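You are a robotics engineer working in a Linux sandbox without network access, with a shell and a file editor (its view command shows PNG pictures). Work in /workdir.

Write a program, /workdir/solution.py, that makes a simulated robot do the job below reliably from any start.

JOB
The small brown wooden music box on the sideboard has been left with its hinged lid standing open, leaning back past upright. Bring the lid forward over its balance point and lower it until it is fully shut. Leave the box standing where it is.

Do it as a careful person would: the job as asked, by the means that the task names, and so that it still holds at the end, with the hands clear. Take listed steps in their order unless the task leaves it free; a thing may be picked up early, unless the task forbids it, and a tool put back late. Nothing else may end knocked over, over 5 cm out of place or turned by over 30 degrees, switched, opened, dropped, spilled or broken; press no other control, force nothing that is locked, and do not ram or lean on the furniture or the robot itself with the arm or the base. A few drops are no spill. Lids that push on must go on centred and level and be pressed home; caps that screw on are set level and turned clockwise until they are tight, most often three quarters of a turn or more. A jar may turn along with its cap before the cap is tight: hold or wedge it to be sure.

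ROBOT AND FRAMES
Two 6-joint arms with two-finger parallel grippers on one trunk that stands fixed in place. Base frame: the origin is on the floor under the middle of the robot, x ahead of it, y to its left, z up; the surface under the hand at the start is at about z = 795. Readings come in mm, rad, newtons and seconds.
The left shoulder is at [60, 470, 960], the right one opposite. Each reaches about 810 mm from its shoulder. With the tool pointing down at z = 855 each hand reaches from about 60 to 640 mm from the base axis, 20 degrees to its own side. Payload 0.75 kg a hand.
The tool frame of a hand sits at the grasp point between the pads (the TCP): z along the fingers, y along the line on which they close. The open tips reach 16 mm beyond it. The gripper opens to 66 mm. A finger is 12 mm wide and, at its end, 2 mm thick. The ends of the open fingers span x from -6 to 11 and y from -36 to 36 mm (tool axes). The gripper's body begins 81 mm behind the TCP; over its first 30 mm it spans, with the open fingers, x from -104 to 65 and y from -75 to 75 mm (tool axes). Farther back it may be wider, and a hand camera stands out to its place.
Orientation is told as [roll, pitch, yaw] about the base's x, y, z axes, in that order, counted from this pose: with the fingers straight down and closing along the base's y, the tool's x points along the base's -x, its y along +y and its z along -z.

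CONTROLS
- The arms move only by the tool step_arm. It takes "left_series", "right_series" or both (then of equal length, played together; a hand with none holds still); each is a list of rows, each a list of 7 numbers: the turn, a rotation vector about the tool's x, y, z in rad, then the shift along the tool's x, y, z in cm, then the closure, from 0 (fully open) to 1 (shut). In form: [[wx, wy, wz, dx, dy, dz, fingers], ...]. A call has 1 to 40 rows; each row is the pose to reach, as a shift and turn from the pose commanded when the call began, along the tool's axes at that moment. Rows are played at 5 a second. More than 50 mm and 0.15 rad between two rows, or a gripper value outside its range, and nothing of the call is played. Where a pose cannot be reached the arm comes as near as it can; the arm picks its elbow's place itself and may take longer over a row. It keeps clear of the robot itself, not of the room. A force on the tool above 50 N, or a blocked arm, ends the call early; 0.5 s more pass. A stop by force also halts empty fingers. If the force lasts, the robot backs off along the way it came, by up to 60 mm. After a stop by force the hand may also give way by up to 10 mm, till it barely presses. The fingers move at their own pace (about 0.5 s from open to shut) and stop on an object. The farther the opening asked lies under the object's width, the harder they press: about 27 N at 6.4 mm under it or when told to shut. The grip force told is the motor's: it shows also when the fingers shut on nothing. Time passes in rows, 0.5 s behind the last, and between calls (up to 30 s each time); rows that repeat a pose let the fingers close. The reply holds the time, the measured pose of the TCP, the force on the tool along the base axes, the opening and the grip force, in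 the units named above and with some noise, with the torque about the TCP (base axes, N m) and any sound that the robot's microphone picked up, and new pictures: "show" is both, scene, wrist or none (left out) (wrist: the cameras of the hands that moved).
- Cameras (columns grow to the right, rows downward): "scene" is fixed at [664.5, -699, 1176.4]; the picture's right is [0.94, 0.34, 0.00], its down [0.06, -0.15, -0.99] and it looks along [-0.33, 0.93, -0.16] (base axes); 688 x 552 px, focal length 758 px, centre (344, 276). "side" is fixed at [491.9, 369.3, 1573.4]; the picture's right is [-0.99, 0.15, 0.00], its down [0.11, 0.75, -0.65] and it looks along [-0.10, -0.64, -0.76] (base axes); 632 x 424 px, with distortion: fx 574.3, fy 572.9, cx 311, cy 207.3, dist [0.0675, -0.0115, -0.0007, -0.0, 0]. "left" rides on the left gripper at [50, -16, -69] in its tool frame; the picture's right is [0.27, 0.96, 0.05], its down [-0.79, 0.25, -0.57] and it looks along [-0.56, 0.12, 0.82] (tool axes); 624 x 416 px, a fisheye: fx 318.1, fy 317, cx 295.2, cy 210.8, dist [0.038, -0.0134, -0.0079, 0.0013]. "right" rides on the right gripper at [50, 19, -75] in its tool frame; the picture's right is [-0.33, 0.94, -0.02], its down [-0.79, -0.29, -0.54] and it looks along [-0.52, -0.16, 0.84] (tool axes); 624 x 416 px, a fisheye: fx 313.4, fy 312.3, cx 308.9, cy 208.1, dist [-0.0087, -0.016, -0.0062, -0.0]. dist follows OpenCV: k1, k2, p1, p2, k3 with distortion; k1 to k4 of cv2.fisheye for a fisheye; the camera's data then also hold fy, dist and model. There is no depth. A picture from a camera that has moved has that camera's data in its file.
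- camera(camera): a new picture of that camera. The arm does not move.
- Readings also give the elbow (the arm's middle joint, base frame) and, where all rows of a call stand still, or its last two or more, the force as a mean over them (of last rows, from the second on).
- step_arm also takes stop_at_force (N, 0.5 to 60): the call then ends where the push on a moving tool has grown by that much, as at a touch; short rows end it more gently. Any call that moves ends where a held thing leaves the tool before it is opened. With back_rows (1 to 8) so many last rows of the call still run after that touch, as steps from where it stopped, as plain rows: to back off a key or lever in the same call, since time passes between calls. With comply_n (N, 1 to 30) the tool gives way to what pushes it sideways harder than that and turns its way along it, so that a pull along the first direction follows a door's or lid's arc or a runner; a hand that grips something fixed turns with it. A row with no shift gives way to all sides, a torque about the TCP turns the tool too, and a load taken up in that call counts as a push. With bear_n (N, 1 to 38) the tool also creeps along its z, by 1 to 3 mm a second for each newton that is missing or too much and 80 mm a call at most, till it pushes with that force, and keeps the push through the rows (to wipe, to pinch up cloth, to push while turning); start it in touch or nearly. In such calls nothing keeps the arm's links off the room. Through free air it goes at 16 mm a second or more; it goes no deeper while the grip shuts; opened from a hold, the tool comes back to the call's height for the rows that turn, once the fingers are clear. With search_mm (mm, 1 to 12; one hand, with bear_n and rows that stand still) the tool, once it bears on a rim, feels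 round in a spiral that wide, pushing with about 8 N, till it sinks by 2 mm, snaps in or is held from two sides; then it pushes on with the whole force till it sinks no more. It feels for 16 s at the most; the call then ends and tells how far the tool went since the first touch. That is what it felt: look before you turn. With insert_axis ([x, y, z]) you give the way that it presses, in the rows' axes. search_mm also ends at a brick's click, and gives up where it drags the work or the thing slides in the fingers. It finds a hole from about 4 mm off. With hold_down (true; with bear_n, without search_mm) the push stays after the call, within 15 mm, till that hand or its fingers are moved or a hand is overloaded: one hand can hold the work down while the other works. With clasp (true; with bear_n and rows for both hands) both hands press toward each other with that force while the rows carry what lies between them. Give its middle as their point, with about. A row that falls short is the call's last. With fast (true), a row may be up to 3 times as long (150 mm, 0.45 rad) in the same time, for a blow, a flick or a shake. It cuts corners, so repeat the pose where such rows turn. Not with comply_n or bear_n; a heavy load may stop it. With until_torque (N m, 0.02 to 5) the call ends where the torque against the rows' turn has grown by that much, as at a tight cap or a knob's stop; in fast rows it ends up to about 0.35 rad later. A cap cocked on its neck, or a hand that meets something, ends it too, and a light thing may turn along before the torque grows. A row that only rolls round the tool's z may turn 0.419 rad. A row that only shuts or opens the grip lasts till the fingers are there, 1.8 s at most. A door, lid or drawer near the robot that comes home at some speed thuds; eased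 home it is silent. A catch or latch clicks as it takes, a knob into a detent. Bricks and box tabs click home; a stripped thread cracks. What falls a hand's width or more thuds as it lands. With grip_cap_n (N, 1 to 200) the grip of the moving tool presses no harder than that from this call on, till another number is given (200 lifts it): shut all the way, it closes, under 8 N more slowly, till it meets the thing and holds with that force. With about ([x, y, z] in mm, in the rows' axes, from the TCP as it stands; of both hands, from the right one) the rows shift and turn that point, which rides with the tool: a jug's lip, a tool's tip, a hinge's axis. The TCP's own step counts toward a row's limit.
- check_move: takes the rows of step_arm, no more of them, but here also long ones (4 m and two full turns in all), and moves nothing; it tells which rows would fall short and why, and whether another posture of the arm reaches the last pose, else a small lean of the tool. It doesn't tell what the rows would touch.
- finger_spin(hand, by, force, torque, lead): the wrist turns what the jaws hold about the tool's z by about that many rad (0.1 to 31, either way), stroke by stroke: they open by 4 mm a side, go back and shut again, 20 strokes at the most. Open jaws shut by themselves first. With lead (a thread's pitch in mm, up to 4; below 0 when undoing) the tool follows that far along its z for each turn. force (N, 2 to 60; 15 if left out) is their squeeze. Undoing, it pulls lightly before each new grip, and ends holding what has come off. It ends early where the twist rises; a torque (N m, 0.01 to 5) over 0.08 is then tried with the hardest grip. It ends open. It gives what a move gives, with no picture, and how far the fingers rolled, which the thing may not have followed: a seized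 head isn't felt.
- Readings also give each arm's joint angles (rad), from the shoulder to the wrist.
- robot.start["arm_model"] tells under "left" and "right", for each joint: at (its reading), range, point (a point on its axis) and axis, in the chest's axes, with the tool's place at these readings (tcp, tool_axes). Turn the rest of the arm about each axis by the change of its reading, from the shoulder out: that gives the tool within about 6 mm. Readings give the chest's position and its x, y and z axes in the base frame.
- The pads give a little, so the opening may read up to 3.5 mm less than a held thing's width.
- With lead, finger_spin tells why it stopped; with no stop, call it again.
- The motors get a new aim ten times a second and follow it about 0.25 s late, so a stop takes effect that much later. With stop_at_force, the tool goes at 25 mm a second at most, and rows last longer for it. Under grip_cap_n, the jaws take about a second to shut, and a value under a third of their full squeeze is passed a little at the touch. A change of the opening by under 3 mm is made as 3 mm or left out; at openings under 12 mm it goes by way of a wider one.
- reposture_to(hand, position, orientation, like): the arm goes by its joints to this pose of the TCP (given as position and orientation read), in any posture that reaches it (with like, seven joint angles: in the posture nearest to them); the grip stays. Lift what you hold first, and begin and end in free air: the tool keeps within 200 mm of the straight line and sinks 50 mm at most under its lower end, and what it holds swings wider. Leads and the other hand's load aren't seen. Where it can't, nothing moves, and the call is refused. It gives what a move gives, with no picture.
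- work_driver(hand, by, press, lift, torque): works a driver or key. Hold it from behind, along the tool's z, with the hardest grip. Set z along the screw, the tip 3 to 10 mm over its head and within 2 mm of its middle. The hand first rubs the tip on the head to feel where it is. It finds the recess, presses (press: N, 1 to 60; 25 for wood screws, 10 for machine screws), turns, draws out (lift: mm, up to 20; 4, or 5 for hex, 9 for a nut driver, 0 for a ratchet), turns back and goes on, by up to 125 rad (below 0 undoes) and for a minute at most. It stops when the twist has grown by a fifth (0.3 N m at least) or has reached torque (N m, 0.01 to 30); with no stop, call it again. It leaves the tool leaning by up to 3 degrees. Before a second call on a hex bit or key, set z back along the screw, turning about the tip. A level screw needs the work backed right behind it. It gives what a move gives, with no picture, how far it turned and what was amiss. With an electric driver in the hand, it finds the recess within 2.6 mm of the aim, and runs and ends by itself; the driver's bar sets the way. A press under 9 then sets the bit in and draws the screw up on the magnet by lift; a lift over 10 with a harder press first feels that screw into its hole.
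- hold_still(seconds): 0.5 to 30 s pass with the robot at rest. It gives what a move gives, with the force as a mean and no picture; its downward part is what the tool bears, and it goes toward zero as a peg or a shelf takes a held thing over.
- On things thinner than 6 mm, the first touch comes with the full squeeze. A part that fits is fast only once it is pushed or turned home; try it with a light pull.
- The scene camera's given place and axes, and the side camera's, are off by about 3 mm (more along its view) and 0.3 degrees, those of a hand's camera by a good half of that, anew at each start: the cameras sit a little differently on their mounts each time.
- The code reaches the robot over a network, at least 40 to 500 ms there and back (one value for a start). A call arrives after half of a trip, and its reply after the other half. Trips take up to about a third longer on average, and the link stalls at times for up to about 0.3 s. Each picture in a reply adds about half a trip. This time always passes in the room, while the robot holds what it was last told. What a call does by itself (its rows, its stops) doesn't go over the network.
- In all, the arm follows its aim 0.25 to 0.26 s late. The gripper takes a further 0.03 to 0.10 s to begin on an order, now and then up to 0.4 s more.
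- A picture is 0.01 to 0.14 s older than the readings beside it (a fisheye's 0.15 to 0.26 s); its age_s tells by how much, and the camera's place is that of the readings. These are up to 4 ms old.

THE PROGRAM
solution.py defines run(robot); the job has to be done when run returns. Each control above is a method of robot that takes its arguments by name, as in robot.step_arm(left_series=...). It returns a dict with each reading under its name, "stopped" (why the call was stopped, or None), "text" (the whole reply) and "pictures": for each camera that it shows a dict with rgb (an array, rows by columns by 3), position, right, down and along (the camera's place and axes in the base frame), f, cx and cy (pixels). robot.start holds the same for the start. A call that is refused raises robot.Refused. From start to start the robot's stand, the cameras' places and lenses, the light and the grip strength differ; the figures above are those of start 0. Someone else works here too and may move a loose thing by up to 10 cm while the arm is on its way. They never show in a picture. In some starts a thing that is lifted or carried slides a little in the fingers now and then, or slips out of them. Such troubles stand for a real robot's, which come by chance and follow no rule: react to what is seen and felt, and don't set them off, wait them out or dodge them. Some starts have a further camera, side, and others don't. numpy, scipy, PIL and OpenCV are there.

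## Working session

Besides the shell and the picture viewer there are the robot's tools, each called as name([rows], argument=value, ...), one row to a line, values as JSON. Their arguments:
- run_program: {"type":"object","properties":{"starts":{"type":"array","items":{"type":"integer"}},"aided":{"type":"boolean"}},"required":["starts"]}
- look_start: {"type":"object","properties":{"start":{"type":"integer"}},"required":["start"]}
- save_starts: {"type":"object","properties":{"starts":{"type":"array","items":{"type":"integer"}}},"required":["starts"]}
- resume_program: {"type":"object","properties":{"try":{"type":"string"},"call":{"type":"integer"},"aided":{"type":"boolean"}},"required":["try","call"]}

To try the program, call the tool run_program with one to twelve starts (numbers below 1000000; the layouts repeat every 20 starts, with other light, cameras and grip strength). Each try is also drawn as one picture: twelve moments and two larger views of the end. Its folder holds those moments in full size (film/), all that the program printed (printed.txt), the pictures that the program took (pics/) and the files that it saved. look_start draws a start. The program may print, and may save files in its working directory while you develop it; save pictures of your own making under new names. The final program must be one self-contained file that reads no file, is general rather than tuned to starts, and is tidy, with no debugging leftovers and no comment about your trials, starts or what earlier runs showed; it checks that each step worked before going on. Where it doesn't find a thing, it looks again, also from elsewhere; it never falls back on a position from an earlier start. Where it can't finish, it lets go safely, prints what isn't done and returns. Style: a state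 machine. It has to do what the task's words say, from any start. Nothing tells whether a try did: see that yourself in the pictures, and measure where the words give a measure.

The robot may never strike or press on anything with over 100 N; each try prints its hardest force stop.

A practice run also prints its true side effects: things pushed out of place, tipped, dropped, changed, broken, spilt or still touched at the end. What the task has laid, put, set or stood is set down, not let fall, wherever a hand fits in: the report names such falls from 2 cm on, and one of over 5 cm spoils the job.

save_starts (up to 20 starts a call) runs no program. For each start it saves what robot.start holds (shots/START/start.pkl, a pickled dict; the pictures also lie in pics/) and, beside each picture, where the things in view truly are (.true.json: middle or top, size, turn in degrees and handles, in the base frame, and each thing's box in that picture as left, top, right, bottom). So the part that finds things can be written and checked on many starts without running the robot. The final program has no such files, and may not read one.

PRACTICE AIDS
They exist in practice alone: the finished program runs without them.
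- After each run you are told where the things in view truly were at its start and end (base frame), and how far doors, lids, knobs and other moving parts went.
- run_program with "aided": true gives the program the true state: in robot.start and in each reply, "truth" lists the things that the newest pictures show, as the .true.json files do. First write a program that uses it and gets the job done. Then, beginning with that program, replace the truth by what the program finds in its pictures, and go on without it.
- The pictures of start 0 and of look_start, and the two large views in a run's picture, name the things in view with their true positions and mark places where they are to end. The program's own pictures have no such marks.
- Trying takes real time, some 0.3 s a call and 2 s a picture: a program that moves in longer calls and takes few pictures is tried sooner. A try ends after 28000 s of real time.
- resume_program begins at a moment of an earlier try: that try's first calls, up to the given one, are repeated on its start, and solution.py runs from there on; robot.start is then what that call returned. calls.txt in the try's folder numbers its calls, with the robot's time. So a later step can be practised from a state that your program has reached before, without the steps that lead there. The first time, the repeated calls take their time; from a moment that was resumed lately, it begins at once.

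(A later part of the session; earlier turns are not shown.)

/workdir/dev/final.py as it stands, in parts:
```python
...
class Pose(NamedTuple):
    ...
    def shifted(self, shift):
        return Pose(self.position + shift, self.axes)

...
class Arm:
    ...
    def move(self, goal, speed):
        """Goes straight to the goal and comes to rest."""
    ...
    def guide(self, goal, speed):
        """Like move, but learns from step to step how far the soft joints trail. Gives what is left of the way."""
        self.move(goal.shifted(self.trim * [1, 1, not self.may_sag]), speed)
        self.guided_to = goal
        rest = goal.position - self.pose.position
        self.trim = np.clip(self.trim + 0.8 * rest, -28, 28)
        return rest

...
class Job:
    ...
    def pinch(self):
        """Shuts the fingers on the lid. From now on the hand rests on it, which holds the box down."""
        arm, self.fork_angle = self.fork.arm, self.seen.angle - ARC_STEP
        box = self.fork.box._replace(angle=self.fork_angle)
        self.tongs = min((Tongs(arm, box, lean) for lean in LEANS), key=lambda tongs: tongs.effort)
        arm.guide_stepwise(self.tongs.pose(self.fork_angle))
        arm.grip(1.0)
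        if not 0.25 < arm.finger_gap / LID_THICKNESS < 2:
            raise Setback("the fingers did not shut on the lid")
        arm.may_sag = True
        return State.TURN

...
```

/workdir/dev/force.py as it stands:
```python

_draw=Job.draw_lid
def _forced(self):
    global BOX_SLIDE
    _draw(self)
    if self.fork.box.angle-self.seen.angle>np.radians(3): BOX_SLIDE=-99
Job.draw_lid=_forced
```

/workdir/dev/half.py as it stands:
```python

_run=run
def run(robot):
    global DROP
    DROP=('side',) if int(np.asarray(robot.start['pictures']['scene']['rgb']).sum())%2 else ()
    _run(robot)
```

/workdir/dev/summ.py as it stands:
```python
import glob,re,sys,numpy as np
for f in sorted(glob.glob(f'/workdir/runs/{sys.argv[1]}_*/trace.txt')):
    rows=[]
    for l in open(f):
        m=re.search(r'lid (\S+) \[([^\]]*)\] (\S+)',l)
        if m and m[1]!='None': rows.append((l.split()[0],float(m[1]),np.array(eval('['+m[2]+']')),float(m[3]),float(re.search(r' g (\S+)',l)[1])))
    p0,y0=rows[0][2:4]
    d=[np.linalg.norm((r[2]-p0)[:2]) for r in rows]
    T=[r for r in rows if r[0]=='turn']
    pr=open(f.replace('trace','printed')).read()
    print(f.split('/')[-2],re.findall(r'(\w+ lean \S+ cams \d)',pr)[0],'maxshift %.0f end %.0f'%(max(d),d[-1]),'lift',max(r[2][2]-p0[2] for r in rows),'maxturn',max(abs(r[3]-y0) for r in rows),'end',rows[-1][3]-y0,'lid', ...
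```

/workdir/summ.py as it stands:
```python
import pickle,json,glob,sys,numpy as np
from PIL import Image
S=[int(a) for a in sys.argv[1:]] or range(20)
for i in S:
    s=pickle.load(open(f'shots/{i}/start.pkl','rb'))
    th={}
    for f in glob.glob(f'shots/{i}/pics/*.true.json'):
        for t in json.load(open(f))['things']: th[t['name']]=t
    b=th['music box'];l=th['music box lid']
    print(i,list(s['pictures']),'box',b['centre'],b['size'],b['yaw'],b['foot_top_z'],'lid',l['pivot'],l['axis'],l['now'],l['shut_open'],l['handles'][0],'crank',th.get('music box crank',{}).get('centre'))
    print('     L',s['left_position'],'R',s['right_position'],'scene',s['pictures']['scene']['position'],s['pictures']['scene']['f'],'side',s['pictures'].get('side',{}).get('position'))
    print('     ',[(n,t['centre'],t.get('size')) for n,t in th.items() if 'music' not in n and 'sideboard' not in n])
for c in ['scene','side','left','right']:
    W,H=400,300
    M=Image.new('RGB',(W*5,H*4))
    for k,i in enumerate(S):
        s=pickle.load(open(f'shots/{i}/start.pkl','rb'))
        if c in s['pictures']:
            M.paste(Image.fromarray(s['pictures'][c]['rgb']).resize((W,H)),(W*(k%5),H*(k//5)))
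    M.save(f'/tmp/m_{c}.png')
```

```bash
cd /workdir && cp dev/final.py solution.py; for s in 401 414 313 408; do echo == $s; grep -E '^(box|pinch|turn|release)' runs/019_start$s/trace.txt | sed -E 's/ t [0-9.]+//; s/q \[[^]]*\]//; s/ +/ /g; s/\{.*//' | cut -c1-170 | head -19; done; grep -n -i drum runs/019_start408/trace.txt | head -3
```

```text
== 401
box [526.52 41.98 803.27 -0.35 123.27 85.63 73.13 1.75] 
pinch r p [485.6 7.4 878.5] err [ -2.6 -3.1 -17.4] rot [-1.7 0.9 -0.2] g 65.9 F [-6.1, -3.9, -7.3] lid 95.6 [485.0, 60.0, 762.0] -110.0 []
pinch r p [495.7 8.3 896.1] err [-0.9 -0.5 0.9] rot [-0.1 0. -0.2] g 65.9 F [-17.0, -15.9, -1.4] lid 95.6 [485.0, 60.0, 762.0] -110.0 []
pinch r p [501.1 6.5 889.5] err [-0. 1.6 8.7] rot [ 0.2 -0.8 0.1] g 65.9 F [0.9, 1.2, 5.4] lid 95.6 [485.0, 60.0, 762.0] -110.0 []
pinch r p [506.3 1.6 879.6] err [1. 0.7 7.4] rot [ 0.4 -0.6 0. ] g 65.9 F [0.0, -0.4, 4.1] lid 95.6 [485.0, 60.0, 762.0] -110.0 []
pinch r p [508.1 -0.5 875.3] err [-1.3 0.2 3.5] rot [-0. -0.3 0.1] g 65.9 F [-20.4, -16.9, 0.5] lid 95.6 [485.0, 60.0, 762.0] -110.0 []
pinch r p [516.1 -3.7 877.6] err [-0.1 -1.7 2.4] rot [-0.1 -0.2 0.1] g 65.9 F [-21.8, -16.8, 0.2] lid 95.6 [485.0, 60.0, 762.0] -110.0 []
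pinch r p [515.6 -2.7 878.7] err [-0.6 -0.7 3.5] rot [-0.1 0.1 -0.1] g 10.1 F [-20.4, -16.2, -0.2] lid 97.7 [485.0, 60.0, 762.0] -110.0 []
turn r p [512.7 0.9 880.4] err [ 4.1 -1.1 0.8] rot [ 0.3 0.5 -0.6] g 10.4 F [16.0, 12.2, 6.4] lid 94.9 [486.0, 60.0, 762.0] -109.0 []
turn r p [502.2 5.7 883. ] err [4.4 1.5 4. ] rot [ 0.6 -0.4 0. ] g 10.3 F [16.2, 14.1, 7.5] lid 87.5 [486.0, 60.0, 762.0] -109.0 []
turn r p [491.5 10.8 884.1] err [1.9 6.6 6.5] rot [ 0.5 -1. 0.5] g 10.3 F [14.0, 18.1, 5.6] lid 80.0 [486.0, 60.0, 762.0] -109.0 []
turn r p [483. 12.2 883.9] err [-1.2 10.1 8.3] rot [ 1.4 -0.5 0.4] g 10.1 F [11.8, 19.8, 6.1] lid 75.0 [488.0, 58.0, 762.0] -112.0 []
turn r p [475.7 12.8 881.8] err [-4.3 11.4 8.8] rot [ 1.2 -0.6 0.7] g 9.9 F [8.7, 18.5, 6.6] lid 68.3 [491.0, 54.0, 762.0] -112.0 []
turn r p [470.9 12.9 878.2] err [-4.4 8.8 8.5] rot [ 0.9 -0.7 0.9] g 9.7 F [3.8, 11.2, 4.5] lid 61.4 [496.0, 48.0, 762.0] -112.0 []
turn r p [467.6 15.8 874.8] err [1. 3.9 9. ] rot [ 1. -0.6 -0. ] g 9.9 F [0.0, 2.0, 4.7] lid 56.9 [500.0, 47.0, 762.0] -112.0 []
turn r p [457.9 21.8 868.8] err [ 5.8 -0.5 7.5] rot [ 0.5 -0.3 -0.3] g 9.7 F [4.5, 1.7, 3.5] lid 49.3 [500.0, 49.0, 762.0] -113.0 []
turn r p [444.8 28.5 862.5] err [ 7.1 -3.9 6.2] rot [ 0.4 -0.2 -1. ] g 9.7 F [2.0, -4.4, 3.7] lid 42.6 [496.0, 51.0, 762.0] -115.0 []
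release r p [440.5 33.6 864. ] err [2.8 1.2 7.7] rot [ 0.7 -0.7 -0.3] g 65.7 F [-0.1, 0.5, 3.6] lid 42.6 [496.0, 51.0, 762.0] -115.0 []
release r p [435.8 30.5 849. ] err [ -2.3 -3.5 -11.4] rot [-1.2 0.3 -0.1] g 65.7 F [-3.6, -3.9, -3.8] lid 42.6 [496.0, 51.0, 762.0] -115.0 []
== 414
box [540.92 65.28 868.78 -0.33 135.11 93.98 74.95 1.75] 
pinch r p [505.3 22.8 955.5] err [ -1.2 -1.1 -11.8] rot [-0.7 0.9 0. ] g 66.0 F [-8.8, -7.5, -4.5] lid 94.6 [495.0, 77.0, 827.0] -109.0 []
pinch r p [512.7 23.1 964.8] err [-1.8 1.3 2.8] rot [ 0.1 -0. -0. ] g 66.0 F [-18.8, -14.8, -3.0] lid 94.6 [495.0, 77.0, 827.0] -109.0 []
pinch r p [519.2 19.4 952.6] err [-1.3 1.2 2.6] rot [0.2 0.1 0.2] g 66.0 F [-19.5, -14.3, -2.2] lid 94.6 [495.0, 77.0, 827.0] -109.0 []
pinch r p [523.4 16.6 950.6] err [-1.8 0.1 2. ] rot [0.4 0. 0.1] g 66.0 F [-19.7, -15.7, -1.6] lid 94.6 [495.0, 77.0, 827.0] -109.0 []
pinch r p [528.8 16.2 951.8] err [-1.7 0.5 2.3] rot [0.2 0. 0.5] g 66.0 F [-21.1, -15.2, -1.6] lid 94.6 [495.0, 77.0, 827.0] -109.0 []
pinch r p [529.7 15. 950.6] err [-0.8 -0.7 1.1] rot [-0.1 -0.2 0.6] g 10.3 F [1.4, 1.1, 3.1] lid 92.5 [495.0, 77.0, 827.0] -109.0 []
turn r p [525.3 16.9 951.6] err [ 2.4 -1.3 0. ] rot [0.4 0.4 0.1] g 10.2 F [18.3, 12.3, 6.7] lid 89.8 [495.0, 77.0, 827.0] -109.0 []
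turn r p [516.2 20.5 952.6] err [ 4.1 -2. 1.7] rot [ 0.1 -0. -0. ] g 10.2 F [14.2, 9.0, 6.8] lid 83.7 [496.0, 77.0, 827.0] -109.0 []
turn r p [507.3 24.8 953. ] err [ 4.7 -1.3 3.6] rot [ 0.1 -0.2 0.2] g 10.3 F [11.8, 8.5, 7.6] lid 77.8 [496.0, 78.0, 827.0] -109.0 []
turn r p [497.1 29.1 952.1] err [2.9 0.9 4.9] rot [ 0. -1. 0.5] g 10.3 F [14.9, 13.2, 7.1] lid 71.2 [496.0, 78.0, 827.0] -109.0 []
turn r p [488.3 33.2 950.3] err [-0.4 4.7 6. ] rot [ 0.3 -0.8 0.8] g 10.3 F [11.3, 14.3, 5.1] lid 65.6 [496.0, 78.0, 827.0] -109.0 []
turn r p [479.9 36.6 947.5] err [-4.8 9. 6.8] rot [ 0.7 -0.4 1. ] g 10.3 F [8.9, 16.6, 5.9] lid 60.7 [496.0, 78.0, 827.0] -110.0 []
turn r p [474.7 37.3 943.3] err [-7.4 11.2 6.9] rot [ 1. -0.1 1.3] g 10.3 F [2.9, 10.3, 2.7] lid 55.9 [500.0, 75.0, 827.0] -111.0 []
turn r p [475.1 32.7 937.7] err [-2.6 5.9 6.2] rot [1.2 0.5 0.3] g 10.3 F [0.6, 3.9, 2.5] lid 51.2 [510.0, 67.0, 827.0] -112.0 []
turn r p [467.4 36.3 930.3] err [2.4 0.2 4.3] rot [ 0.6 0.1 -0.3] g 10.3 F [0.8, 0.1, 3.6] lid 44.9 [510.0, 67.0, 827.0] -113.0 []
release r p [466.1 36.7 929.8] err [1.1 0.6 3.8] rot [ 0.5 0.1 -0.1] g 66.0 F [-1.8, -1.9, 2.9] lid 44.9 [510.0, 67.0, 827.0] -113.0 []
release r p [460.4 38.6 920.9] err [-1. -1.8 -9.2] rot [-0.8 0.5 -0.1] g 66.0 F [-5.3, -6.4, -0.4] lid 44.9 [510.0, 67.0, 827.0] -113.0 []
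release r p [461.4 40.5 921.7] err [ -3.1 -1.5 -12.5] rot [-1.1 0.9 -0.4] g 66.0 F [-4.3, -4.0, -1.7] lid 44.9 [510.0, 67.0, 827.0] -113.0 []
== 313
box [507.42 -31.61 871.88 -0.06 136.23 97.57 78.4 1.74] 
pinch r p [483.6 -78. 971.3] err [ 0.7 -3.9 -4.6] rot [ 0.1 0.7 -0.4] g 65.9 F [-12.2, -9.8, -5.0] lid 94.6 [457.0, -30.0, 834.0] -97.0 []
pinch r p [489.3 -75. 968.1] err [-2. -0.5 2.4] rot [ 0.5 0.2 -0.1] g 65.9 F [-17.0, -11.5, -4.1] lid 94.6 [457.0, -30.0, 834.0] -97.0 []
pinch r p [496.9 -75.7 960.7] err [-2.2 1.4 1.8] rot [0.3 0.1 0.2] g 65.9 F [-14.9, -9.7, -2.6] lid 94.6 [457.0, -30.0, 834.0] -97.0 []
pinch r p [502.7 -77.3 960.9] err [-2.1 1.8 2. ] rot [0.3 0.1 0.1] g 65.9 F [-19.7, -12.9, -4.4] lid 94.6 [457.0, -30.0, 834.0] -97.0 []
pinch r p [507.9 -78.4 961. ] err [-2. 1.2 1.4] rot [0.6 0. 0. ] g 65.9 F [-22.2, -13.8, -4.0] lid 94.6 [457.0, -30.0, 834.0] -97.0 []
pinch r p [509.1 -79.4 961.7] err [-0.8 0.2 2.1] rot [ 0.4 0.4 -0.1] g 10.7 F [-15.6, -9.8, -0.1] lid 93.4 [457.0, -30.0, 834.0] -97.0 []
turn r p [504.4 -77.9 962.6] err [3.2 0.8 1.2] rot [ 1.1 0.9 -1. ] g 10.7 F [17.2, 11.0, 10.1] lid 90.3 [457.0, -30.0, 834.0] -97.0 []
turn r p [495.4 -76.8 963.6] err [ 4.2 -0.2 3.1] rot [ 1.1 0.6 -1.4] g 10.7 F [13.2, 8.3, 9.2] lid 84.5 [457.0, -30.0, 834.0] -97.0 []
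turn r p [486.6 -74.7 963.5] err [ 2.5 -0.5 4.8] rot [ 1.1 0.5 -1.4] g 10.7 F [11.9, 8.1, 10.7] lid 78.8 [458.0, -30.0, 834.0] -97.0 []
turn r p [480.8 -72.3 962.6] err [1.3 0.5 6.4] rot [ 1.3 0.3 -0.9] g 10.7 F [9.6, 6.9, 10.8] lid 73.7 [459.0, -29.0, 834.0] -96.0 []
turn r p [474.6 -69.6 960.7] err [-0.1 3.5 7.8] rot [ 1.3 0.2 -0.4] g 10.7 F [6.8, 7.4, 11.8] lid 67.9 [461.0, -29.0, 834.0] -94.0 []
turn r p [467.7 -68.2 957.8] err [-1.3 7.5 9. ] rot [ 1.3 -0.1 0. ] g 10.7 F [6.9, 9.5, 10.8] lid 61.8 [464.0, -29.0, 834.0] -94.0 []
turn r p [460.9 -70.6 952.4] err [-1.4 8.6 8.3] rot [ 1.1 -0.4 0.6] g 10.5 F [8.1, 12.6, 9.4] lid 53.9 [469.0, -34.0, 834.0] -94.0 []
turn r p [451.3 -69.9 945.7] err [-2.2 8.8 7.1] rot [ 1. -0.7 1. ] g 10.5 F [4.2, 10.3, 4.7] lid 47.3 [471.0, -36.0, 834.0] -94.0 []
turn r p [444.1 -71.4 938.7] err [-1.2 5.1 6.1] rot [0.9 0. 0.6] g 10.5 F [3.7, 5.6, 2.2] lid 42.6 [473.0, -39.0, 834.0] -96.0 []
release r p [445.1 -73.2 937.9] err [-0.2 3.3 5.3] rot [ 0.7 -0.2 0.3] g 65.9 F [2.0, 2.6, 2.5] lid 42.4 [473.0, -39.0, 834.0] -96.0 []
release r p [441.3 -75.8 930.1] err [-2.9 -0.9 -6.7] rot [-0.8 0.5 -0.1] g 65.9 F [-4.8, -3.9, -1.3] lid 42.4 [473.0, -39.0, 834.0] -96.0 []
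release r p [442.4 -71. 937.2] err [-2.7 -0.3 -3.8] rot [-0.2 0.5 0.3] g 65.9 F [-5.4, -7.7, -2.0] lid 42.4 [473.0, -39.0, 834.0] -96.0 []
== 408
box [534.09 76.07 854.8 0.82 131.35 90.65 78.9 1.74] 
pinch l p [492. 92.7 933.5] err [-1.4 0.9 -2.4] rot [ 0.3 -0. 0. ] g 66.0 F [-17.2, 14.9, -5.6] lid 93.8 [499.0, 47.0, 814.0] -43.0 []
pinch l p [497. 98.7 937.5] err [-2.5 0.1 -0.5] rot [ 0.2 0.2 -0.1] g 66.0 F [-13.4, 11.1, -1.3] lid 93.8 [499.0, 47.0, 814.0] -43.0 []
pinch l p [501.2 103.1 937.6] err [-3. -0.1 -0.3] rot [ 0.1 0.2 -0.1] g 66.0 F [-18.4, 14.0, -5.0] lid 93.8 [499.0, 47.0, 814.0] -43.0 []
pinch l p [505.6 107.2 939.5] err [-2.5 0.2 0.6] rot [ 0.2 -0.2 -0.2] g 66.0 F [-19.5, 14.7, -5.0] lid 93.8 [499.0, 47.0, 814.0] -43.0 []
pinch l p [507.1 105.8 941.7] err [-1. -1.2 2.8] rot [-0.4 -0.1 0.4] g 10.9 F [-9.0, 6.2, 1.0] lid 89.4 [499.0, 47.0, 814.0] -43.0 []
turn l p [502.4 99.7 940.2] err [ 0.1 -1.4 1.9] rot [-0.4 0.4 0.1] g 10.7 F [-5.8, 4.8, -0.3] lid 83.1 [500.0, 48.0, 814.0] -44.0 []
turn l p [495.1 93.3 937.1] err [ 1.2 -2.6 -0.4] rot [-0.3 0.2 -0. ] g 10.4 F [12.8, -12.5, 5.5] lid 75.7 [501.0, 48.0, 814.0] -44.0 []
turn l p [487.3 90. 934. ] err [ 1.1 -0.6 -1.8] rot [-0.3 0.3 0.3] g 10.4 F [10.8, -9.5, 3.4] lid 70.4 [499.0, 50.0, 814.0] -43.0 []
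turn l p [481.1 85.1 930.5] err [ 0.4 2.8 -2.9] rot [-0.3 0.5 0.6] g 10.4 F [-7.9, 12.0, 0.4] lid 65.5 [499.0, 49.0, 814.0] -43.0 []
turn l p [475.5 76.8 924.9] err [-0.6 3.9 -5.4] rot [0.1 0.6 0.4] g 10.4 F [-15.5, 24.0, -0.1] lid 59.1 [499.0, 46.0, 814.0] -44.0 []
turn l p [471.3 67.9 920.8] err [-1. 1.7 -5.7] rot [0.1 1. 0.8] g 10.4 F [-15.7, 25.4, -1.3] lid 54.7 [499.0, 42.0, 814.0] -44.0 []
turn l p [468.3 63.8 920.4] err [ 0.1 -0.4 -1.7] rot [-0.7 0.8 0.3] g 10.9 F [-0.4, 3.7, -0.4] lid 53.8 [499.0, 40.0, 816.0] -44.0 []
release l p [468.8 64.7 923.2] err [0.6 0.5 1.1] rot [0.2 0.1 0.2] g 65.8 F [-12.3, 23.4, -2.5] lid 54.8 [498.0, 39.0, 814.0] -44.0 []
release l p [466. 64.4 909.5] err [ -1. -1.4 -16.9] rot [ 1.6 0.4 -0.1] g 65.8 F [14.2, -21.6, -2.0] lid 54.8 [498.0, 39.0, 814.0] -44.0 []
release l p [466.6 66.1 914.4] err [ -0.8 -0.5 -16.3] rot [1.3 0.8 0. ] g 65.8 F [16.4, -25.2, 0.6] lid 54.8 [498.0, 39.0, 814.0] -44.0 []
release l p [464.5 66.1 914.9] err [ -2.4 0.3 -20.1] rot [ 2. 1.1 -0.1] g 65.8 F [8.1, -12.4, -3.5] lid 54.8 [498.0, 39.0, 814.0] -44.0 []
release l p [465. 64.7 917.6] err [ -2.8 0. -21.7] rot [ 2.2 1.4 -0.2] g 65.8 F [7.5, -10.7, -5.1] lid 54.8 [498.0, 39.0, 814.0] -44.0 []
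release l p [465.3 64.8 922.3] err [ -2.7 0.4 -21.3] rot [ 1.8 1.3 -0. ] g 65.8 F [1.9, -2.5, -5.5] lid 54.8 [498.0, 39.0, 814.0] -44.0 []
```

View /workdir/runs/019_start408/film.png

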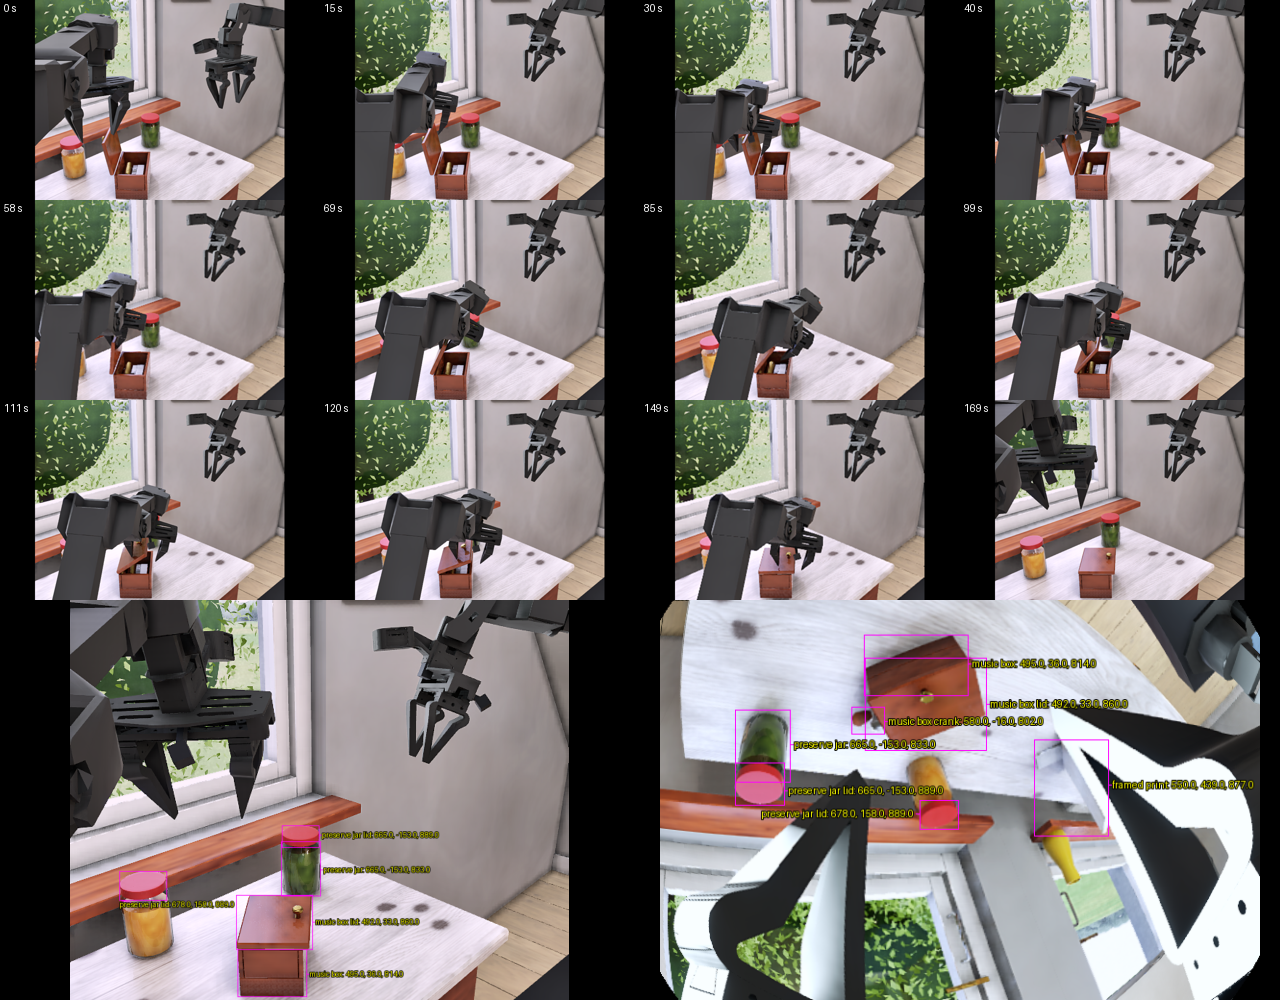

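```bash
cd /workdir && python - <<'EOF'
s=open('dev/final.py').read()
def rep(a,b):
    global s
    assert s.count(a)==1,(s.count(a),a)
    s=s.replace(a,b)
rep('''        """Like move, but learns from step to step how far the soft joints trail. Gives what is left of the way."""
        self.move(goal.shifted(self.trim * [1, 1, not self.may_sag]), speed)
''','''        """Like move, but makes up for the soft joints' sag unless the arm is to yield. Gives the rest of the way."""
        self.move(goal if self.yielding else goal.shifted(self.trim), speed)
''')
s=s.replace('may_sag','yielding')
rep('"""Shuts the fingers on the lid. From now on the hand rests on it, which holds the box down."""','"""Shuts the fingers on the lid. From now on the arm yields and rests on it, which holds the box down."""')
open('dev/final.py','w').write(s)
EOF
sed -i "s/DROP=('side',) if .* else ()/DROP=('side',) if int(abs(robot.start['pictures']['scene']['position'][1]))%2 else ()/" dev/half.py
cat dev/final.py dev/wrap.py dev/force.py dev/half.py > solution.py
```

```text
(no output)
```

run_program(starts=[313,401,403,408,414,410,411,412,415,416,417,418], aided=true)

```text
start 313: the program ran to its end; ended at 180 s after 165 calls; force stops 0; side effects: none; picture: runs/020_start313/film.png
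truly, at the start (base frame, mm): music box lid middle [527.0, -33.0, 928.0], turned to 100.0 degrees (shut 0.0, open 100.0); music box drum middle [482.0, -30.0, 845.0], turned to -0.0 degrees (shut 0.0, open 360.0); music box middle [463.0, -29.0, 834.0], turned -94.0 degrees; music box crank middle [475.0, -133.0, 821.0], turned to -0.0 degrees (shut 0.0, open 360.0); framed print middle [546.0, 357.0, 899.0], turned -100.0 degrees
truly, at the end (base frame, mm): music box lid middle [467.0, -34.0, 880.0], turned to -0.0 degrees (shut 0.0, open 100.0); music box crank middle [480.0, -138.0, 821.0], turned to -0.0 degrees (shut 0.0, open 360.0); framed print middle [546.0, 357.0, 899.0], turned -100.0 degrees; music box middle [472.0, -34.0, 834.0], turned -95.0 degrees
truly, parts that move: music box lid turns from 0 (shut) to 100 (open) degrees: 100 at the start, -0 to 100 on the way, -0 at the end; music box drum turns from 0 (shut) to 360 (open) degrees: -0 at the start, -0 to -0 on the way, -0 at the end; music box crank turns from 0 (shut) to 360 (open) degrees: -0 at the start, -0 to -0 on the way, -0 at the end; east sideboard drawer slides from 0 (shut) to 297 (open) mm: 0 at the start, 0 to 0 on the way, 0 at the end
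The box is at [474. -29. 872.], its lid at 100 degrees.
right lean 35.0 cams 4
The box slides along, so the lid is taken between the fingers.
Done: the lid is shut.

start 401: the program ran to its end; ended at 170 s after 146 calls; force stops 0; side effects: none; picture: runs/020_start401/film.png
truly, at the start (base frame, mm): music box lid middle [539.0, 40.0, 846.0], turned to 100.0 degrees (shut 0.0, open 100.0); music box crank middle [469.0, -32.0, 751.0], turned to 0.0 degrees (shut 0.0, open 360.0); framed print middle [523.0, 405.0, 821.0], turned -47.0 degrees; music box drum middle [500.0, 54.0, 772.0], turned to 0.0 degrees (shut 0.0, open 360.0); music box middle [485.0, 60.0, 762.0], turned -110.0 degrees
truly, at the end (base frame, mm): music box lid middle [490.0, 56.0, 804.0], turned to -0.0 degrees (shut 0.0, open 100.0); framed print middle [523.0, 405.0, 821.0], turned -47.0 degrees; music box crank middle [476.0, -38.0, 751.0], turned to 0.0 degrees (shut 0.0, open 360.0); music box drum middle [509.0, 48.0, 772.0], turned to 0.0 degrees (shut 0.0, open 360.0); music box middle [494.0, 54.0, 762.0], turned -111.0 degrees
truly, parts that move: music box lid turns from 0 (shut) to 100 (open) degrees: 100 at the start, -0 to 100 on the way, -0 at the end; music box crank turns from 0 (shut) to 360 (open) degrees: 0 at the start, 0 to 0 on the way, 0 at the end; music box drum turns from 0 (shut) to 360 (open) degrees: 0 at the start, 0 to 0 on the way, 0 at the end; east sideboard drawer slides from 0 (shut) to 270 (open) mm: 0 at the start, 0 to 0 on the way, 0 at the end
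The box is at [500.  54. 802.], its lid at 100 degrees.
right lean 35.0 cams 3
The box slides along, so the lid is taken between the fingers.
ease ['heard: thud']
Done: the lid is shut.

start 403: the program ran to its end; ended at 156 s after 147 calls; force stops 0; side effects: none; picture: runs/020_start403/film.png
truly, at the start (base frame, mm): music box lid middle [550.0, -66.0, 947.0], turned to 92.9 degrees (shut 0.0, open 100.0); music box crank middle [446.0, -92.0, 842.0], turned to -0.0 degrees (shut 0.0, open 360.0); music box drum middle [529.0, -35.0, 864.0], turned to 0.0 degrees (shut 0.0, open 360.0); music box middle [518.0, -20.0, 853.0], turned -145.0 degrees; east sideboard drawer middle [487.0, -60.0, 696.0], slid to 0.0 (shut 0.0, open 300.0); framed print middle [645.0, 345.0, 921.0], turned -35.0 degrees
truly, at the end (base frame, mm): music box lid middle [511.0, -9.0, 899.0], turned to -0.0 degrees (shut 0.0, open 100.0); music box crank middle [441.0, -85.0, 842.0], turned to 0.0 degrees (shut 0.0, open 360.0); music box middle [514.0, -13.0, 853.0], turned -145.0 degrees; framed print middle [645.0, 345.0, 921.0], turned -35.0 degrees
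truly, parts that move: music box lid turns from 0 (shut) to 100 (open) degrees: 92.9 at the start, -0 to 92.9 on the way, -0 at the end; music box crank turns from 0 (shut) to 360 (open) degrees: -0 at the start, -0 to -0 on the way, 0 at the end; music box drum turns from 0 (shut) to 360 (open) degrees: 0 at the start, 0 to 0.2 on the way, 0.2 at the end; east sideboard drawer slides from 0 (shut) to 300 (open) mm: 0 at the start, 0 to 0 on the way, 0 at the end
The box is at [528. -28. 886.], its lid at 94 degrees.
right lean 25.0 cams 4
The box slides along, so the lid is taken between the fingers.
Done: the lid is shut.

start 408: the program ran to its end; ended at 174 s after 164 calls; force stops 0; side effects: none; picture: runs/020_start408/film.png
truly, at the start (base frame, mm): music box lid middle [540.0, 91.0, 905.0], turned to 100.0 degrees (shut 0.0, open 100.0); music box drum middle [511.0, 59.0, 825.0], turned to 0.0 degrees (shut 0.0, open 360.0); framed print middle [550.0, 439.0, 877.0], turned -123.0 degrees; music box middle [499.0, 47.0, 814.0], turned -43.0 degrees; preserve jar lid middle [678.0, 158.0, 889.0], turned 92.0 degrees; preserve jar middle [678.0, 158.0, 833.0], turned 92.0 degrees; music box crank middle [582.0, -8.0, 802.0], turned to 0.0 degrees (shut 0.0, open 360.0); preserve jar lid middle [665.0, -153.0, 889.0], turned 2.0 degrees
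truly, at the end (base frame, mm): music box lid middle [494.0, 41.0, 860.0], turned to -0.0 degrees (shut 0.0, open 100.0); music box drum middle [509.0, 57.0, 825.0], turned to -6.9 degrees (shut 0.0, open 360.0); preserve jar lid middle [665.0, -153.0, 889.0], turned 2.0 degrees; music box middle [497.0, 45.0, 814.0], turned -42.0 degrees; framed print middle [550.0, 439.0, 877.0], turned -123.0 degrees; music box crank middle [581.0, -8.0, 802.0], turned to 0.0 degrees (shut 0.0, open 360.0); preserve jar lid middle [678.0, 158.0, 889.0], turned 92.0 degrees; preserve jar middle [665.0, -153.0, 833.0], turned 2.0 degrees
truly, parts that move: music box lid turns from 0 (shut) to 100 (open) degrees: 100 at the start, -0 to 100 on the way, -0 at the end; music box drum turns from 0 (shut) to 360 (open) degrees: 0 at the start, -6.9 to 0 on the way, -6.9 at the end; music box crank turns from 0 (shut) to 360 (open) degrees: 0 at the start, 0 to 0 on the way, 0 at the end; east sideboard drawer slides from 0 (shut) to 291 (open) mm: 0 at the start, 0 to 0 on the way, 0 at the end
The box is at [512.  53. 855.], its lid at 100 degrees.
left lean 15.0 cams 4
The box slides along, so the lid is taken between the fingers.
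Done: the lid is shut.

start 414: the program ran to its end; ended at 221 s after 211 calls; force stops 0; side effects: none; picture: runs/020_start414/film.png
truly, at the start (base frame, mm): music box lid middle [555.0, 57.0, 919.0], turned to 100.0 degrees (shut 0.0, open 100.0); music box drum middle [513.0, 72.0, 838.0], turned to 0.0 degrees (shut 0.0, open 360.0); music box middle [495.0, 77.0, 827.0], turned -109.0 degrees; music box crank middle [479.0, -25.0, 815.0], turned to 0.0 degrees (shut 0.0, open 360.0); framed print middle [580.0, 425.0, 893.0], turned -138.0 degrees; east sideboard drawer middle [472.0, 14.0, 670.0], slid to 0.0 (shut 0.0, open 297.0)
truly, at the end (base frame, mm): music box lid middle [501.0, 73.0, 872.0], turned to -0.0 degrees (shut 0.0, open 100.0); music box crank middle [483.0, -30.0, 815.0], turned to -0.0 degrees (shut 0.0, open 360.0); music box middle [505.0, 71.0, 827.0], turned -112.0 degrees; framed print middle [580.0, 425.0, 893.0], turned -138.0 degrees
truly, parts that move: music box lid turns from 0 (shut) to 100 (open) degrees: 100 at the start, -0 to 100 on the way, -0 at the end; music box drum turns from 0 (shut) to 360 (open) degrees: 0 at the start, 0 to 0 on the way, -0 at the end; music box crank turns from 0 (shut) to 360 (open) degrees: 0 at the start, 0 to 0 on the way, -0 at the end; east sideboard drawer slides from 0 (shut) to 297 (open) mm: 0 at the start, 0 to 0 on the way, 0 at the end
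The box is at [511.  74. 871.], its lid at 100 degrees.
right lean 50.0 cams 4
The box slides along, so the lid is taken between the fingers.
LOWER: the box has moved
The box is at [518.  65. 869.], its lid at 45 degrees.
right lean 40.0 cams 4
The box slides along, so the lid is taken between the fingers.
Done: the lid is shut.

start 410: the program ran to its end; ended at 162 s after 131 calls; force stops 0; side effects: none; picture: runs/020_start410/film.png
truly, at the start (base frame, mm): music box lid middle [502.0, 6.0, 911.0], turned to 100.0 degrees (shut 0.0, open 100.0); music box crank middle [443.0, -86.0, 808.0], turned to 0.0 degrees (shut 0.0, open 360.0); music box drum middle [458.0, 12.0, 831.0], turned to 0.0 degrees (shut 0.0, open 360.0); music box middle [441.0, 15.0, 820.0], turned -98.0 degrees; framed print middle [562.0, 357.0, 883.0], turned -63.0 degrees; preserve jar lid middle [654.0, 219.0, 874.0], turned 163.0 degrees; preserve jar middle [654.0, 219.0, 829.0], turned 163.0 degrees
truly, at the end (base frame, mm): music box lid middle [437.0, 16.0, 866.0], turned to -0.0 degrees (shut 0.0, open 100.0); music box crank middle [443.0, -85.0, 808.0], turned to -0.0 degrees (shut 0.0, open 360.0); framed print middle [562.0, 357.0, 883.0], turned -63.0 degrees; music box middle [441.0, 16.0, 820.0], turned -99.0 degrees; preserve jar lid middle [654.0, 219.0, 874.0], turned 163.0 degrees
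truly, parts that move: music box lid turns from 0 (shut) to 100 (open) degrees: 100 at the start, -0 to 100 on the way, -0 at the end; music box crank turns from 0 (shut) to 360 (open) degrees: 0 at the start, 0 to 0 on the way, -0 at the end; music box drum turns from 0 (shut) to 360 (open) degrees: 0 at the start, 0 to 0 on the way, -0 at the end; east sideboard drawer slides from 0 (shut) to 290 (open) mm: 0 at the start, 0 to 0 on the way, 0 at the end
The box is at [456.  16. 870.], its lid at 100 degrees.
right lean 35.0 cams 3
The box slides along, so the lid is taken between the fingers.
Done: the lid is shut.

start 411: the program ran to its end; ended at 179 s after 154 calls; force stops 0; side effects: none; picture: runs/020_start411/film.png
truly, at the start (base frame, mm): music box lid middle [537.0, 41.0, 942.0], turned to 92.5 degrees (shut 0.0, open 100.0); music box drum middle [505.0, 21.0, 860.0], turned to 0.0 degrees (shut 0.0, open 360.0); music box middle [490.0, 12.0, 849.0], turned -58.0 degrees; music box crank middle [557.0, -63.0, 838.0], turned to -0.0 degrees (shut 0.0, open 360.0); dye jar lid middle [643.0, -199.0, 927.0], turned -38.0 degrees; preserve jar lid middle [640.0, 217.0, 907.0], turned 151.0 degrees; east sideboard drawer middle [449.0, -34.0, 691.0], slid to 0.0 (shut 0.0, open 299.0); framed print middle [602.0, 373.0, 916.0], turned -96.0 degrees; dye jar middle [643.0, -199.0, 871.0], turned -38.0 degrees; preserve jar middle [640.0, 217.0, 860.0], turned 151.0 degrees
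truly, at the end (base frame, mm): music box lid middle [489.0, 10.0, 895.0], turned to -0.0 degrees (shut 0.0, open 100.0); dye jar lid middle [643.0, -199.0, 927.0], turned -38.0 degrees; music box drum middle [508.0, 21.0, 860.0], turned to -1.3 degrees (shut 0.0, open 360.0); framed print middle [602.0, 373.0, 916.0], turned -96.0 degrees; preserve jar lid middle [640.0, 217.0, 907.0], turned 151.0 degrees; music box middle [493.0, 12.0, 849.0], turned -61.0 degrees; music box crank middle [557.0, -66.0, 838.0], turned to -0.2 degrees (shut 0.0, open 360.0); dye jar middle [643.0, -199.0, 871.0], turned -38.0 degrees; preserve jar middle [640.0, 217.0, 860.0], turned 151.0 degrees
truly, parts that move: music box lid turns from 0 (shut) to 100 (open) degrees: 92.5 at the start, -0 to 92.5 on the way, -0 at the end; music box drum turns from 0 (shut) to 360 (open) degrees: 0 at the start, -1.3 to 0 on the way, -1.3 at the end; music box crank turns from 0 (shut) to 360 (open) degrees: -0 at the start, -0.2 to -0 on the way, -0.2 at the end; east sideboard drawer slides from 0 (shut) to 299 (open) mm: 0 at the start, 0 to 0 on the way, 0 at the end
The box is at [505.  16. 896.], its lid at 92 degrees.
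left lean 30.0 cams 4
The box slides along, so the lid is taken between the fingers.
Done: the lid is shut.

start 412: the program ran to its end; ended at 161 s after 152 calls; force stops 0; side effects: none; picture: runs/020_start412/film.png
truly, at the start (base frame, mm): music box lid middle [506.0, -7.0, 858.0], turned to 93.4 degrees (shut 0.0, open 100.0); music box drum middle [471.0, -5.0, 784.0], turned to 0.0 degrees (shut 0.0, open 360.0); music box middle [455.0, -4.0, 774.0], turned -94.0 degrees; music box crank middle [466.0, -97.0, 763.0], turned to -0.0 degrees (shut 0.0, open 360.0); preserve jar lid middle [643.0, 195.0, 847.0], turned 61.0 degrees; framed print middle [552.0, 339.0, 836.0], turned -131.0 degrees; preserve jar middle [643.0, 195.0, 795.0], turned 61.0 degrees; east sideboard drawer middle [416.0, -47.0, 632.0], slid to 0.0 (shut 0.0, open 272.0)
truly, at the end (base frame, mm): music box lid middle [451.0, -5.0, 815.0], turned to -0.0 degrees (shut 0.0, open 100.0); music box crank middle [465.0, -98.0, 763.0], turned to -0.0 degrees (shut 0.0, open 360.0); framed print middle [552.0, 339.0, 836.0], turned -131.0 degrees; music box middle [455.0, -5.0, 774.0], turned -94.0 degrees; preserve jar lid middle [643.0, 195.0, 847.0], turned 61.0 degrees; preserve jar middle [643.0, 195.0, 795.0], turned 61.0 degrees
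truly, parts that move: music box lid turns from 0 (shut) to 100 (open) degrees: 93.4 at the start, -0 to 93.4 on the way, -0 at the end; music box drum turns from 0 (shut) to 360 (open) degrees: 0 at the start, 0 to 0 on the way, -0 at the end; music box crank turns from 0 (shut) to 360 (open) degrees: -0 at the start, -0 to -0 on the way, -0 at the end; east sideboard drawer slides from 0 (shut) to 272 (open) mm: 0 at the start, 0 to 0 on the way, 0 at the end
The box is at [469.  -8. 807.], its lid at 93 degrees.
right lean 25.0 cams 4
The box slides along, so the lid is taken between the fingers.
Done: the lid is shut.

start 415: the program ran to its end; ended at 118 s after 120 calls; force stops 0; side effects: none; picture: runs/020_start415/film.png
truly, at the start (base frame, mm): music box lid middle [500.0, -15.0, 850.0], turned to 100.0 degrees (shut 0.0, open 100.0); music box drum middle [463.0, -33.0, 775.0], turned to 0.0 degrees (shut 0.0, open 360.0); music box middle [449.0, -40.0, 765.0], turned -64.0 degrees; framed print middle [525.0, 299.0, 825.0], turned -129.0 degrees; music box crank middle [504.0, -115.0, 754.0], turned to 0.0 degrees (shut 0.0, open 360.0); east sideboard drawer middle [404.0, -81.0, 619.0], slid to 0.0 (shut 0.0, open 274.0)
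truly, at the end (base frame, mm): music box lid middle [442.0, -47.0, 808.0], turned to -0.0 degrees (shut 0.0, open 100.0); framed print middle [525.0, 299.0, 825.0], turned -129.0 degrees; music box drum middle [460.0, -38.0, 775.0], turned to 0.2 degrees (shut 0.0, open 360.0); music box middle [445.0, -45.0, 765.0], turned -64.0 degrees; music box crank middle [501.0, -120.0, 754.0], turned to -0.0 degrees (shut 0.0, open 360.0); dye jar lid middle [602.0, -354.0, 835.0], turned -80.0 degrees
truly, parts that move: music box lid turns from 0 (shut) to 100 (open) degrees: 100 at the start, -0 to 100 on the way, -0 at the end; music box drum turns from 0 (shut) to 360 (open) degrees: 0 at the start, 0 to 0.2 on the way, 0.2 at the end; music box crank turns from 0 (shut) to 360 (open) degrees: 0 at the start, 0 to 0 on the way, -0 at the end; east sideboard drawer slides from 0 (shut) to 274 (open) mm: 0 at the start, 0 to 0 on the way, 0 at the end
The box is at [461. -35. 798.], its lid at 100 degrees.
left lean 20.0 cams 3
The box slides along, so the lid is taken between the fingers.
Done: the lid is shut.

start 416: the program ran to its end; ended at 140 s after 157 calls; force stops 0; side effects: none; picture: runs/020_start416/film.png
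truly, at the start (base frame, mm): music box lid middle [540.0, 181.0, 953.0], turned to 100.0 degrees (shut 0.0, open 100.0); music box drum middle [509.0, 147.0, 871.0], turned to 0.0 degrees (shut 0.0, open 360.0); music box middle [497.0, 134.0, 860.0], turned -42.0 degrees; lid middle [642.0, 348.0, 987.0], turned 46.0 degrees; framed print middle [545.0, 516.0, 929.0], turned -37.0 degrees; music box crank middle [586.0, 78.0, 848.0], turned to 0.0 degrees (shut 0.0, open 360.0); coffee jar middle [642.0, 348.0, 909.0], turned 46.0 degrees; east sideboard drawer middle [474.0, 66.0, 701.0], slid to 0.0 (shut 0.0, open 303.0)
truly, at the end (base frame, mm): music box lid middle [493.0, 128.0, 905.0], turned to -0.0 degrees (shut 0.0, open 100.0); lid middle [642.0, 348.0, 987.0], turned 46.0 degrees; music box drum middle [508.0, 146.0, 871.0], turned to 0.0 degrees (shut 0.0, open 360.0); framed print middle [545.0, 516.0, 929.0], turned -37.0 degrees; music box middle [496.0, 132.0, 860.0], turned -41.0 degrees; coffee jar middle [642.0, 348.0, 909.0], turned 46.0 degrees; music box crank middle [587.0, 79.0, 848.0], turned to 0.0 degrees (shut 0.0, open 360.0)
truly, parts that move: music box lid turns from 0 (shut) to 100 (open) degrees: 100 at the start, -0 to 100 on the way, -0 at the end; music box drum turns from 0 (shut) to 360 (open) degrees: 0 at the start, 0 to 0 on the way, 0 at the end; music box crank turns from 0 (shut) to 360 (open) degrees: 0 at the start, 0 to 0 on the way, 0 at the end; east sideboard drawer slides from 0 (shut) to 303 (open) mm: 0 at the start, 0 to 0 on the way, 0 at the end
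The box is at [509. 141. 897.], its lid at 100 degrees.
left lean 10.0 cams 4
The box slides along, so the lid is taken between the fingers.
ease ['heard: thud']
Done: the lid is shut.

start 417: the program ran to its end; ended at 150 s after 129 calls; force stops 0; side effects: none; picture: runs/020_start417/film.png
truly, at the start (base frame, mm): music box lid middle [580.0, -48.0, 947.0], turned to 93.2 degrees (shut 0.0, open 100.0); music box crank middle [507.0, -133.0, 838.0], turned to -0.0 degrees (shut 0.0, open 360.0); music box drum middle [542.0, -34.0, 862.0], turned to 0.0 degrees (shut 0.0, open 360.0); music box middle [525.0, -28.0, 851.0], turned -110.0 degrees; framed print middle [619.0, 347.0, 917.0], turned -89.0 degrees; east sideboard drawer middle [474.0, -78.0, 692.0], slid to 0.0 (shut 0.0, open 299.0); book middle [642.0, -292.0, 906.0], turned -57.0 degrees
truly, at the end (base frame, mm): music box lid middle [524.0, -26.0, 897.0], turned to -0.0 degrees (shut 0.0, open 100.0); music box crank middle [507.0, -132.0, 838.0], turned to -0.0 degrees (shut 0.0, open 360.0); book middle [642.0, -292.0, 906.0], turned -57.0 degrees; music box drum middle [546.0, -35.0, 862.0], turned to -0.0 degrees (shut 0.0, open 360.0); music box middle [529.0, -28.0, 851.0], turned -112.0 degrees; framed print middle [619.0, 347.0, 917.0], turned -89.0 degrees; lid middle [703.0, 118.0, 924.0], turned 24.0 degrees; preserve jar lid middle [706.0, -121.0, 907.0], turned -151.0 degrees
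truly, parts that move: music box lid turns from 0 (shut) to 100 (open) degrees: 93.2 at the start, -0 to 93.2 on the way, -0 at the end; music box crank turns from 0 (shut) to 360 (open) degrees: -0 at the start, -0 to -0 on the way, -0 at the end; music box drum turns from 0 (shut) to 360 (open) degrees: 0 at the start, 0 to 0 on the way, -0 at the end; east sideboard drawer slides from 0 (shut) to 299 (open) mm: 0 at the start, 0 to 0 on the way, 0 at the end
The box is at [541. -36. 897.], its lid at 93 degrees.
right lean 40.0 cams 3
The box slides along, so the lid is taken between the fingers.
Done: the lid is shut.

start 418: the program ran to its end; ended at 136 s after 158 calls; force stops 0; side effects: none; picture: runs/020_start418/film.png
truly, at the start (base frame, mm): music box lid middle [509.0, 168.0, 934.0], turned to 92.2 degrees (shut 0.0, open 100.0); music box drum middle [487.0, 138.0, 851.0], turned to 0.0 degrees (shut 0.0, open 360.0); music box middle [476.0, 123.0, 840.0], turned -36.0 degrees; yarn cone middle [618.0, 318.0, 881.0], turned 176.0 degrees; music box crank middle [569.0, 78.0, 828.0], turned to -0.0 degrees (shut 0.0, open 360.0); framed print middle [546.0, 487.0, 905.0], turned -142.0 degrees; east sideboard drawer middle [462.0, 63.0, 684.0], slid to 0.0 (shut 0.0, open 294.0); preserve jar lid middle [692.0, 10.0, 917.0], turned 121.0 degrees
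truly, at the end (base frame, mm): music box lid middle [474.0, 119.0, 886.0], turned to -0.0 degrees (shut 0.0, open 100.0); music box drum middle [487.0, 138.0, 851.0], turned to -0.0 degrees (shut 0.0, open 360.0); music box middle [477.0, 123.0, 840.0], turned -35.0 degrees; framed print middle [546.0, 487.0, 905.0], turned -142.0 degrees; yarn cone middle [618.0, 318.0, 881.0], turned 176.0 degrees; music box crank middle [571.0, 79.0, 828.0], turned to -0.0 degrees (shut 0.0, open 360.0); preserve jar lid middle [692.0, 10.0, 917.0], turned 121.0 degrees
truly, parts that move: music box lid turns from 0 (shut) to 100 (open) degrees: 92.2 at the start, -0 to 92.2 on the way, -0 at the end; music box drum turns from 0 (shut) to 360 (open) degrees: 0 at the start, 0 to 0 on the way, -0 at the end; music box crank turns from 0 (shut) to 360 (open) degrees: -0 at the start, -0 to -0 on the way, -0 at the end; east sideboard drawer slides from 0 (shut) to 294 (open) mm: 0 at the start, 0 to 0 on the way, 0 at the end
The box is at [487. 134. 878.], its lid at 93 degrees.
left lean 10.0 cams 4
The box slides along, so the lid is taken between the fingers.
Done: the lid is shut.
```

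```bash
cd /workdir && cp dev/final.py solution.py; python dev/summ.py 020
```

```text
020_start313 right lean 35.0 cams 4 maxshift 10 end 10 lift 0.0 maxturn 3.0 end -1.0 lid -0.0 turn (89.8, 42.3, 10.7)  []
020_start401 right lean 35.0 cams 3 maxshift 11 end 11 lift 0.0 maxturn 1.0 end -1.0 lid -0.0 turn (96.7, 48.6, 10.6) thud []
020_start403 right lean 25.0 cams 4 maxshift 9 end 8 lift 2.0 maxturn 0.0 end 0.0 lid -0.0 turn (73.4, 41.7, 10.5)  []
020_start408 left lean 15.0 cams 4 maxshift 4 end 3 lift 5.0 maxturn 2.0 end 1.0 lid -0.0 turn (81.4, 47.1, 10.4)  []
020_start410 right lean 35.0 cams 3 maxshift 1 end 1 lift 0.0 maxturn 1.0 end -1.0 lid -0.0 turn (85.3, 45.1, 10.3)  []
020_start411 left lean 30.0 cams 4 maxshift 4 end 3 lift 4.0 maxturn 4.0 end -3.0 lid -0.0 turn (78.4, 48.1, 11.5)  []
020_start412 right lean 25.0 cams 4 maxshift 1 end 1 lift 0.0 maxturn 0.0 end 0.0 lid -0.0 turn (77.3, 44.0, 9.0)  []
020_start414 right lean 50.0 cams 4 maxshift 12 end 12 lift 0.0 maxturn 3.0 end -3.0 lid -0.0 turn (90.1, 45.6, 10.2)  ['LOWER: the box has moved']
020_start415 left lean 20.0 cams 3 maxshift 6 end 6 lift 0.0 maxturn 1.0 end 0.0 lid -0.0 turn (79.2, 42.8, 9.7)  []
020_start416 left lean 10.0 cams 4 maxshift 2 end 2 lift 0.0 maxturn 1.0 end 1.0 lid -0.0 turn (83.3, 40.9, 10.1) thud []
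020_start417 right lean 40.0 cams 3 maxshift 4 end 4 lift 0.0 maxturn 2.0 end -2.0 lid -0.0 turn (76.1, 42.3, 10.7)  []
020_start418 left lean 10.0 cams 4 maxshift 1 end 1 lift 0.0 maxturn 1.0 end 1.0 lid -0.0 turn (75.1, 47.2, 10.6)  []
```

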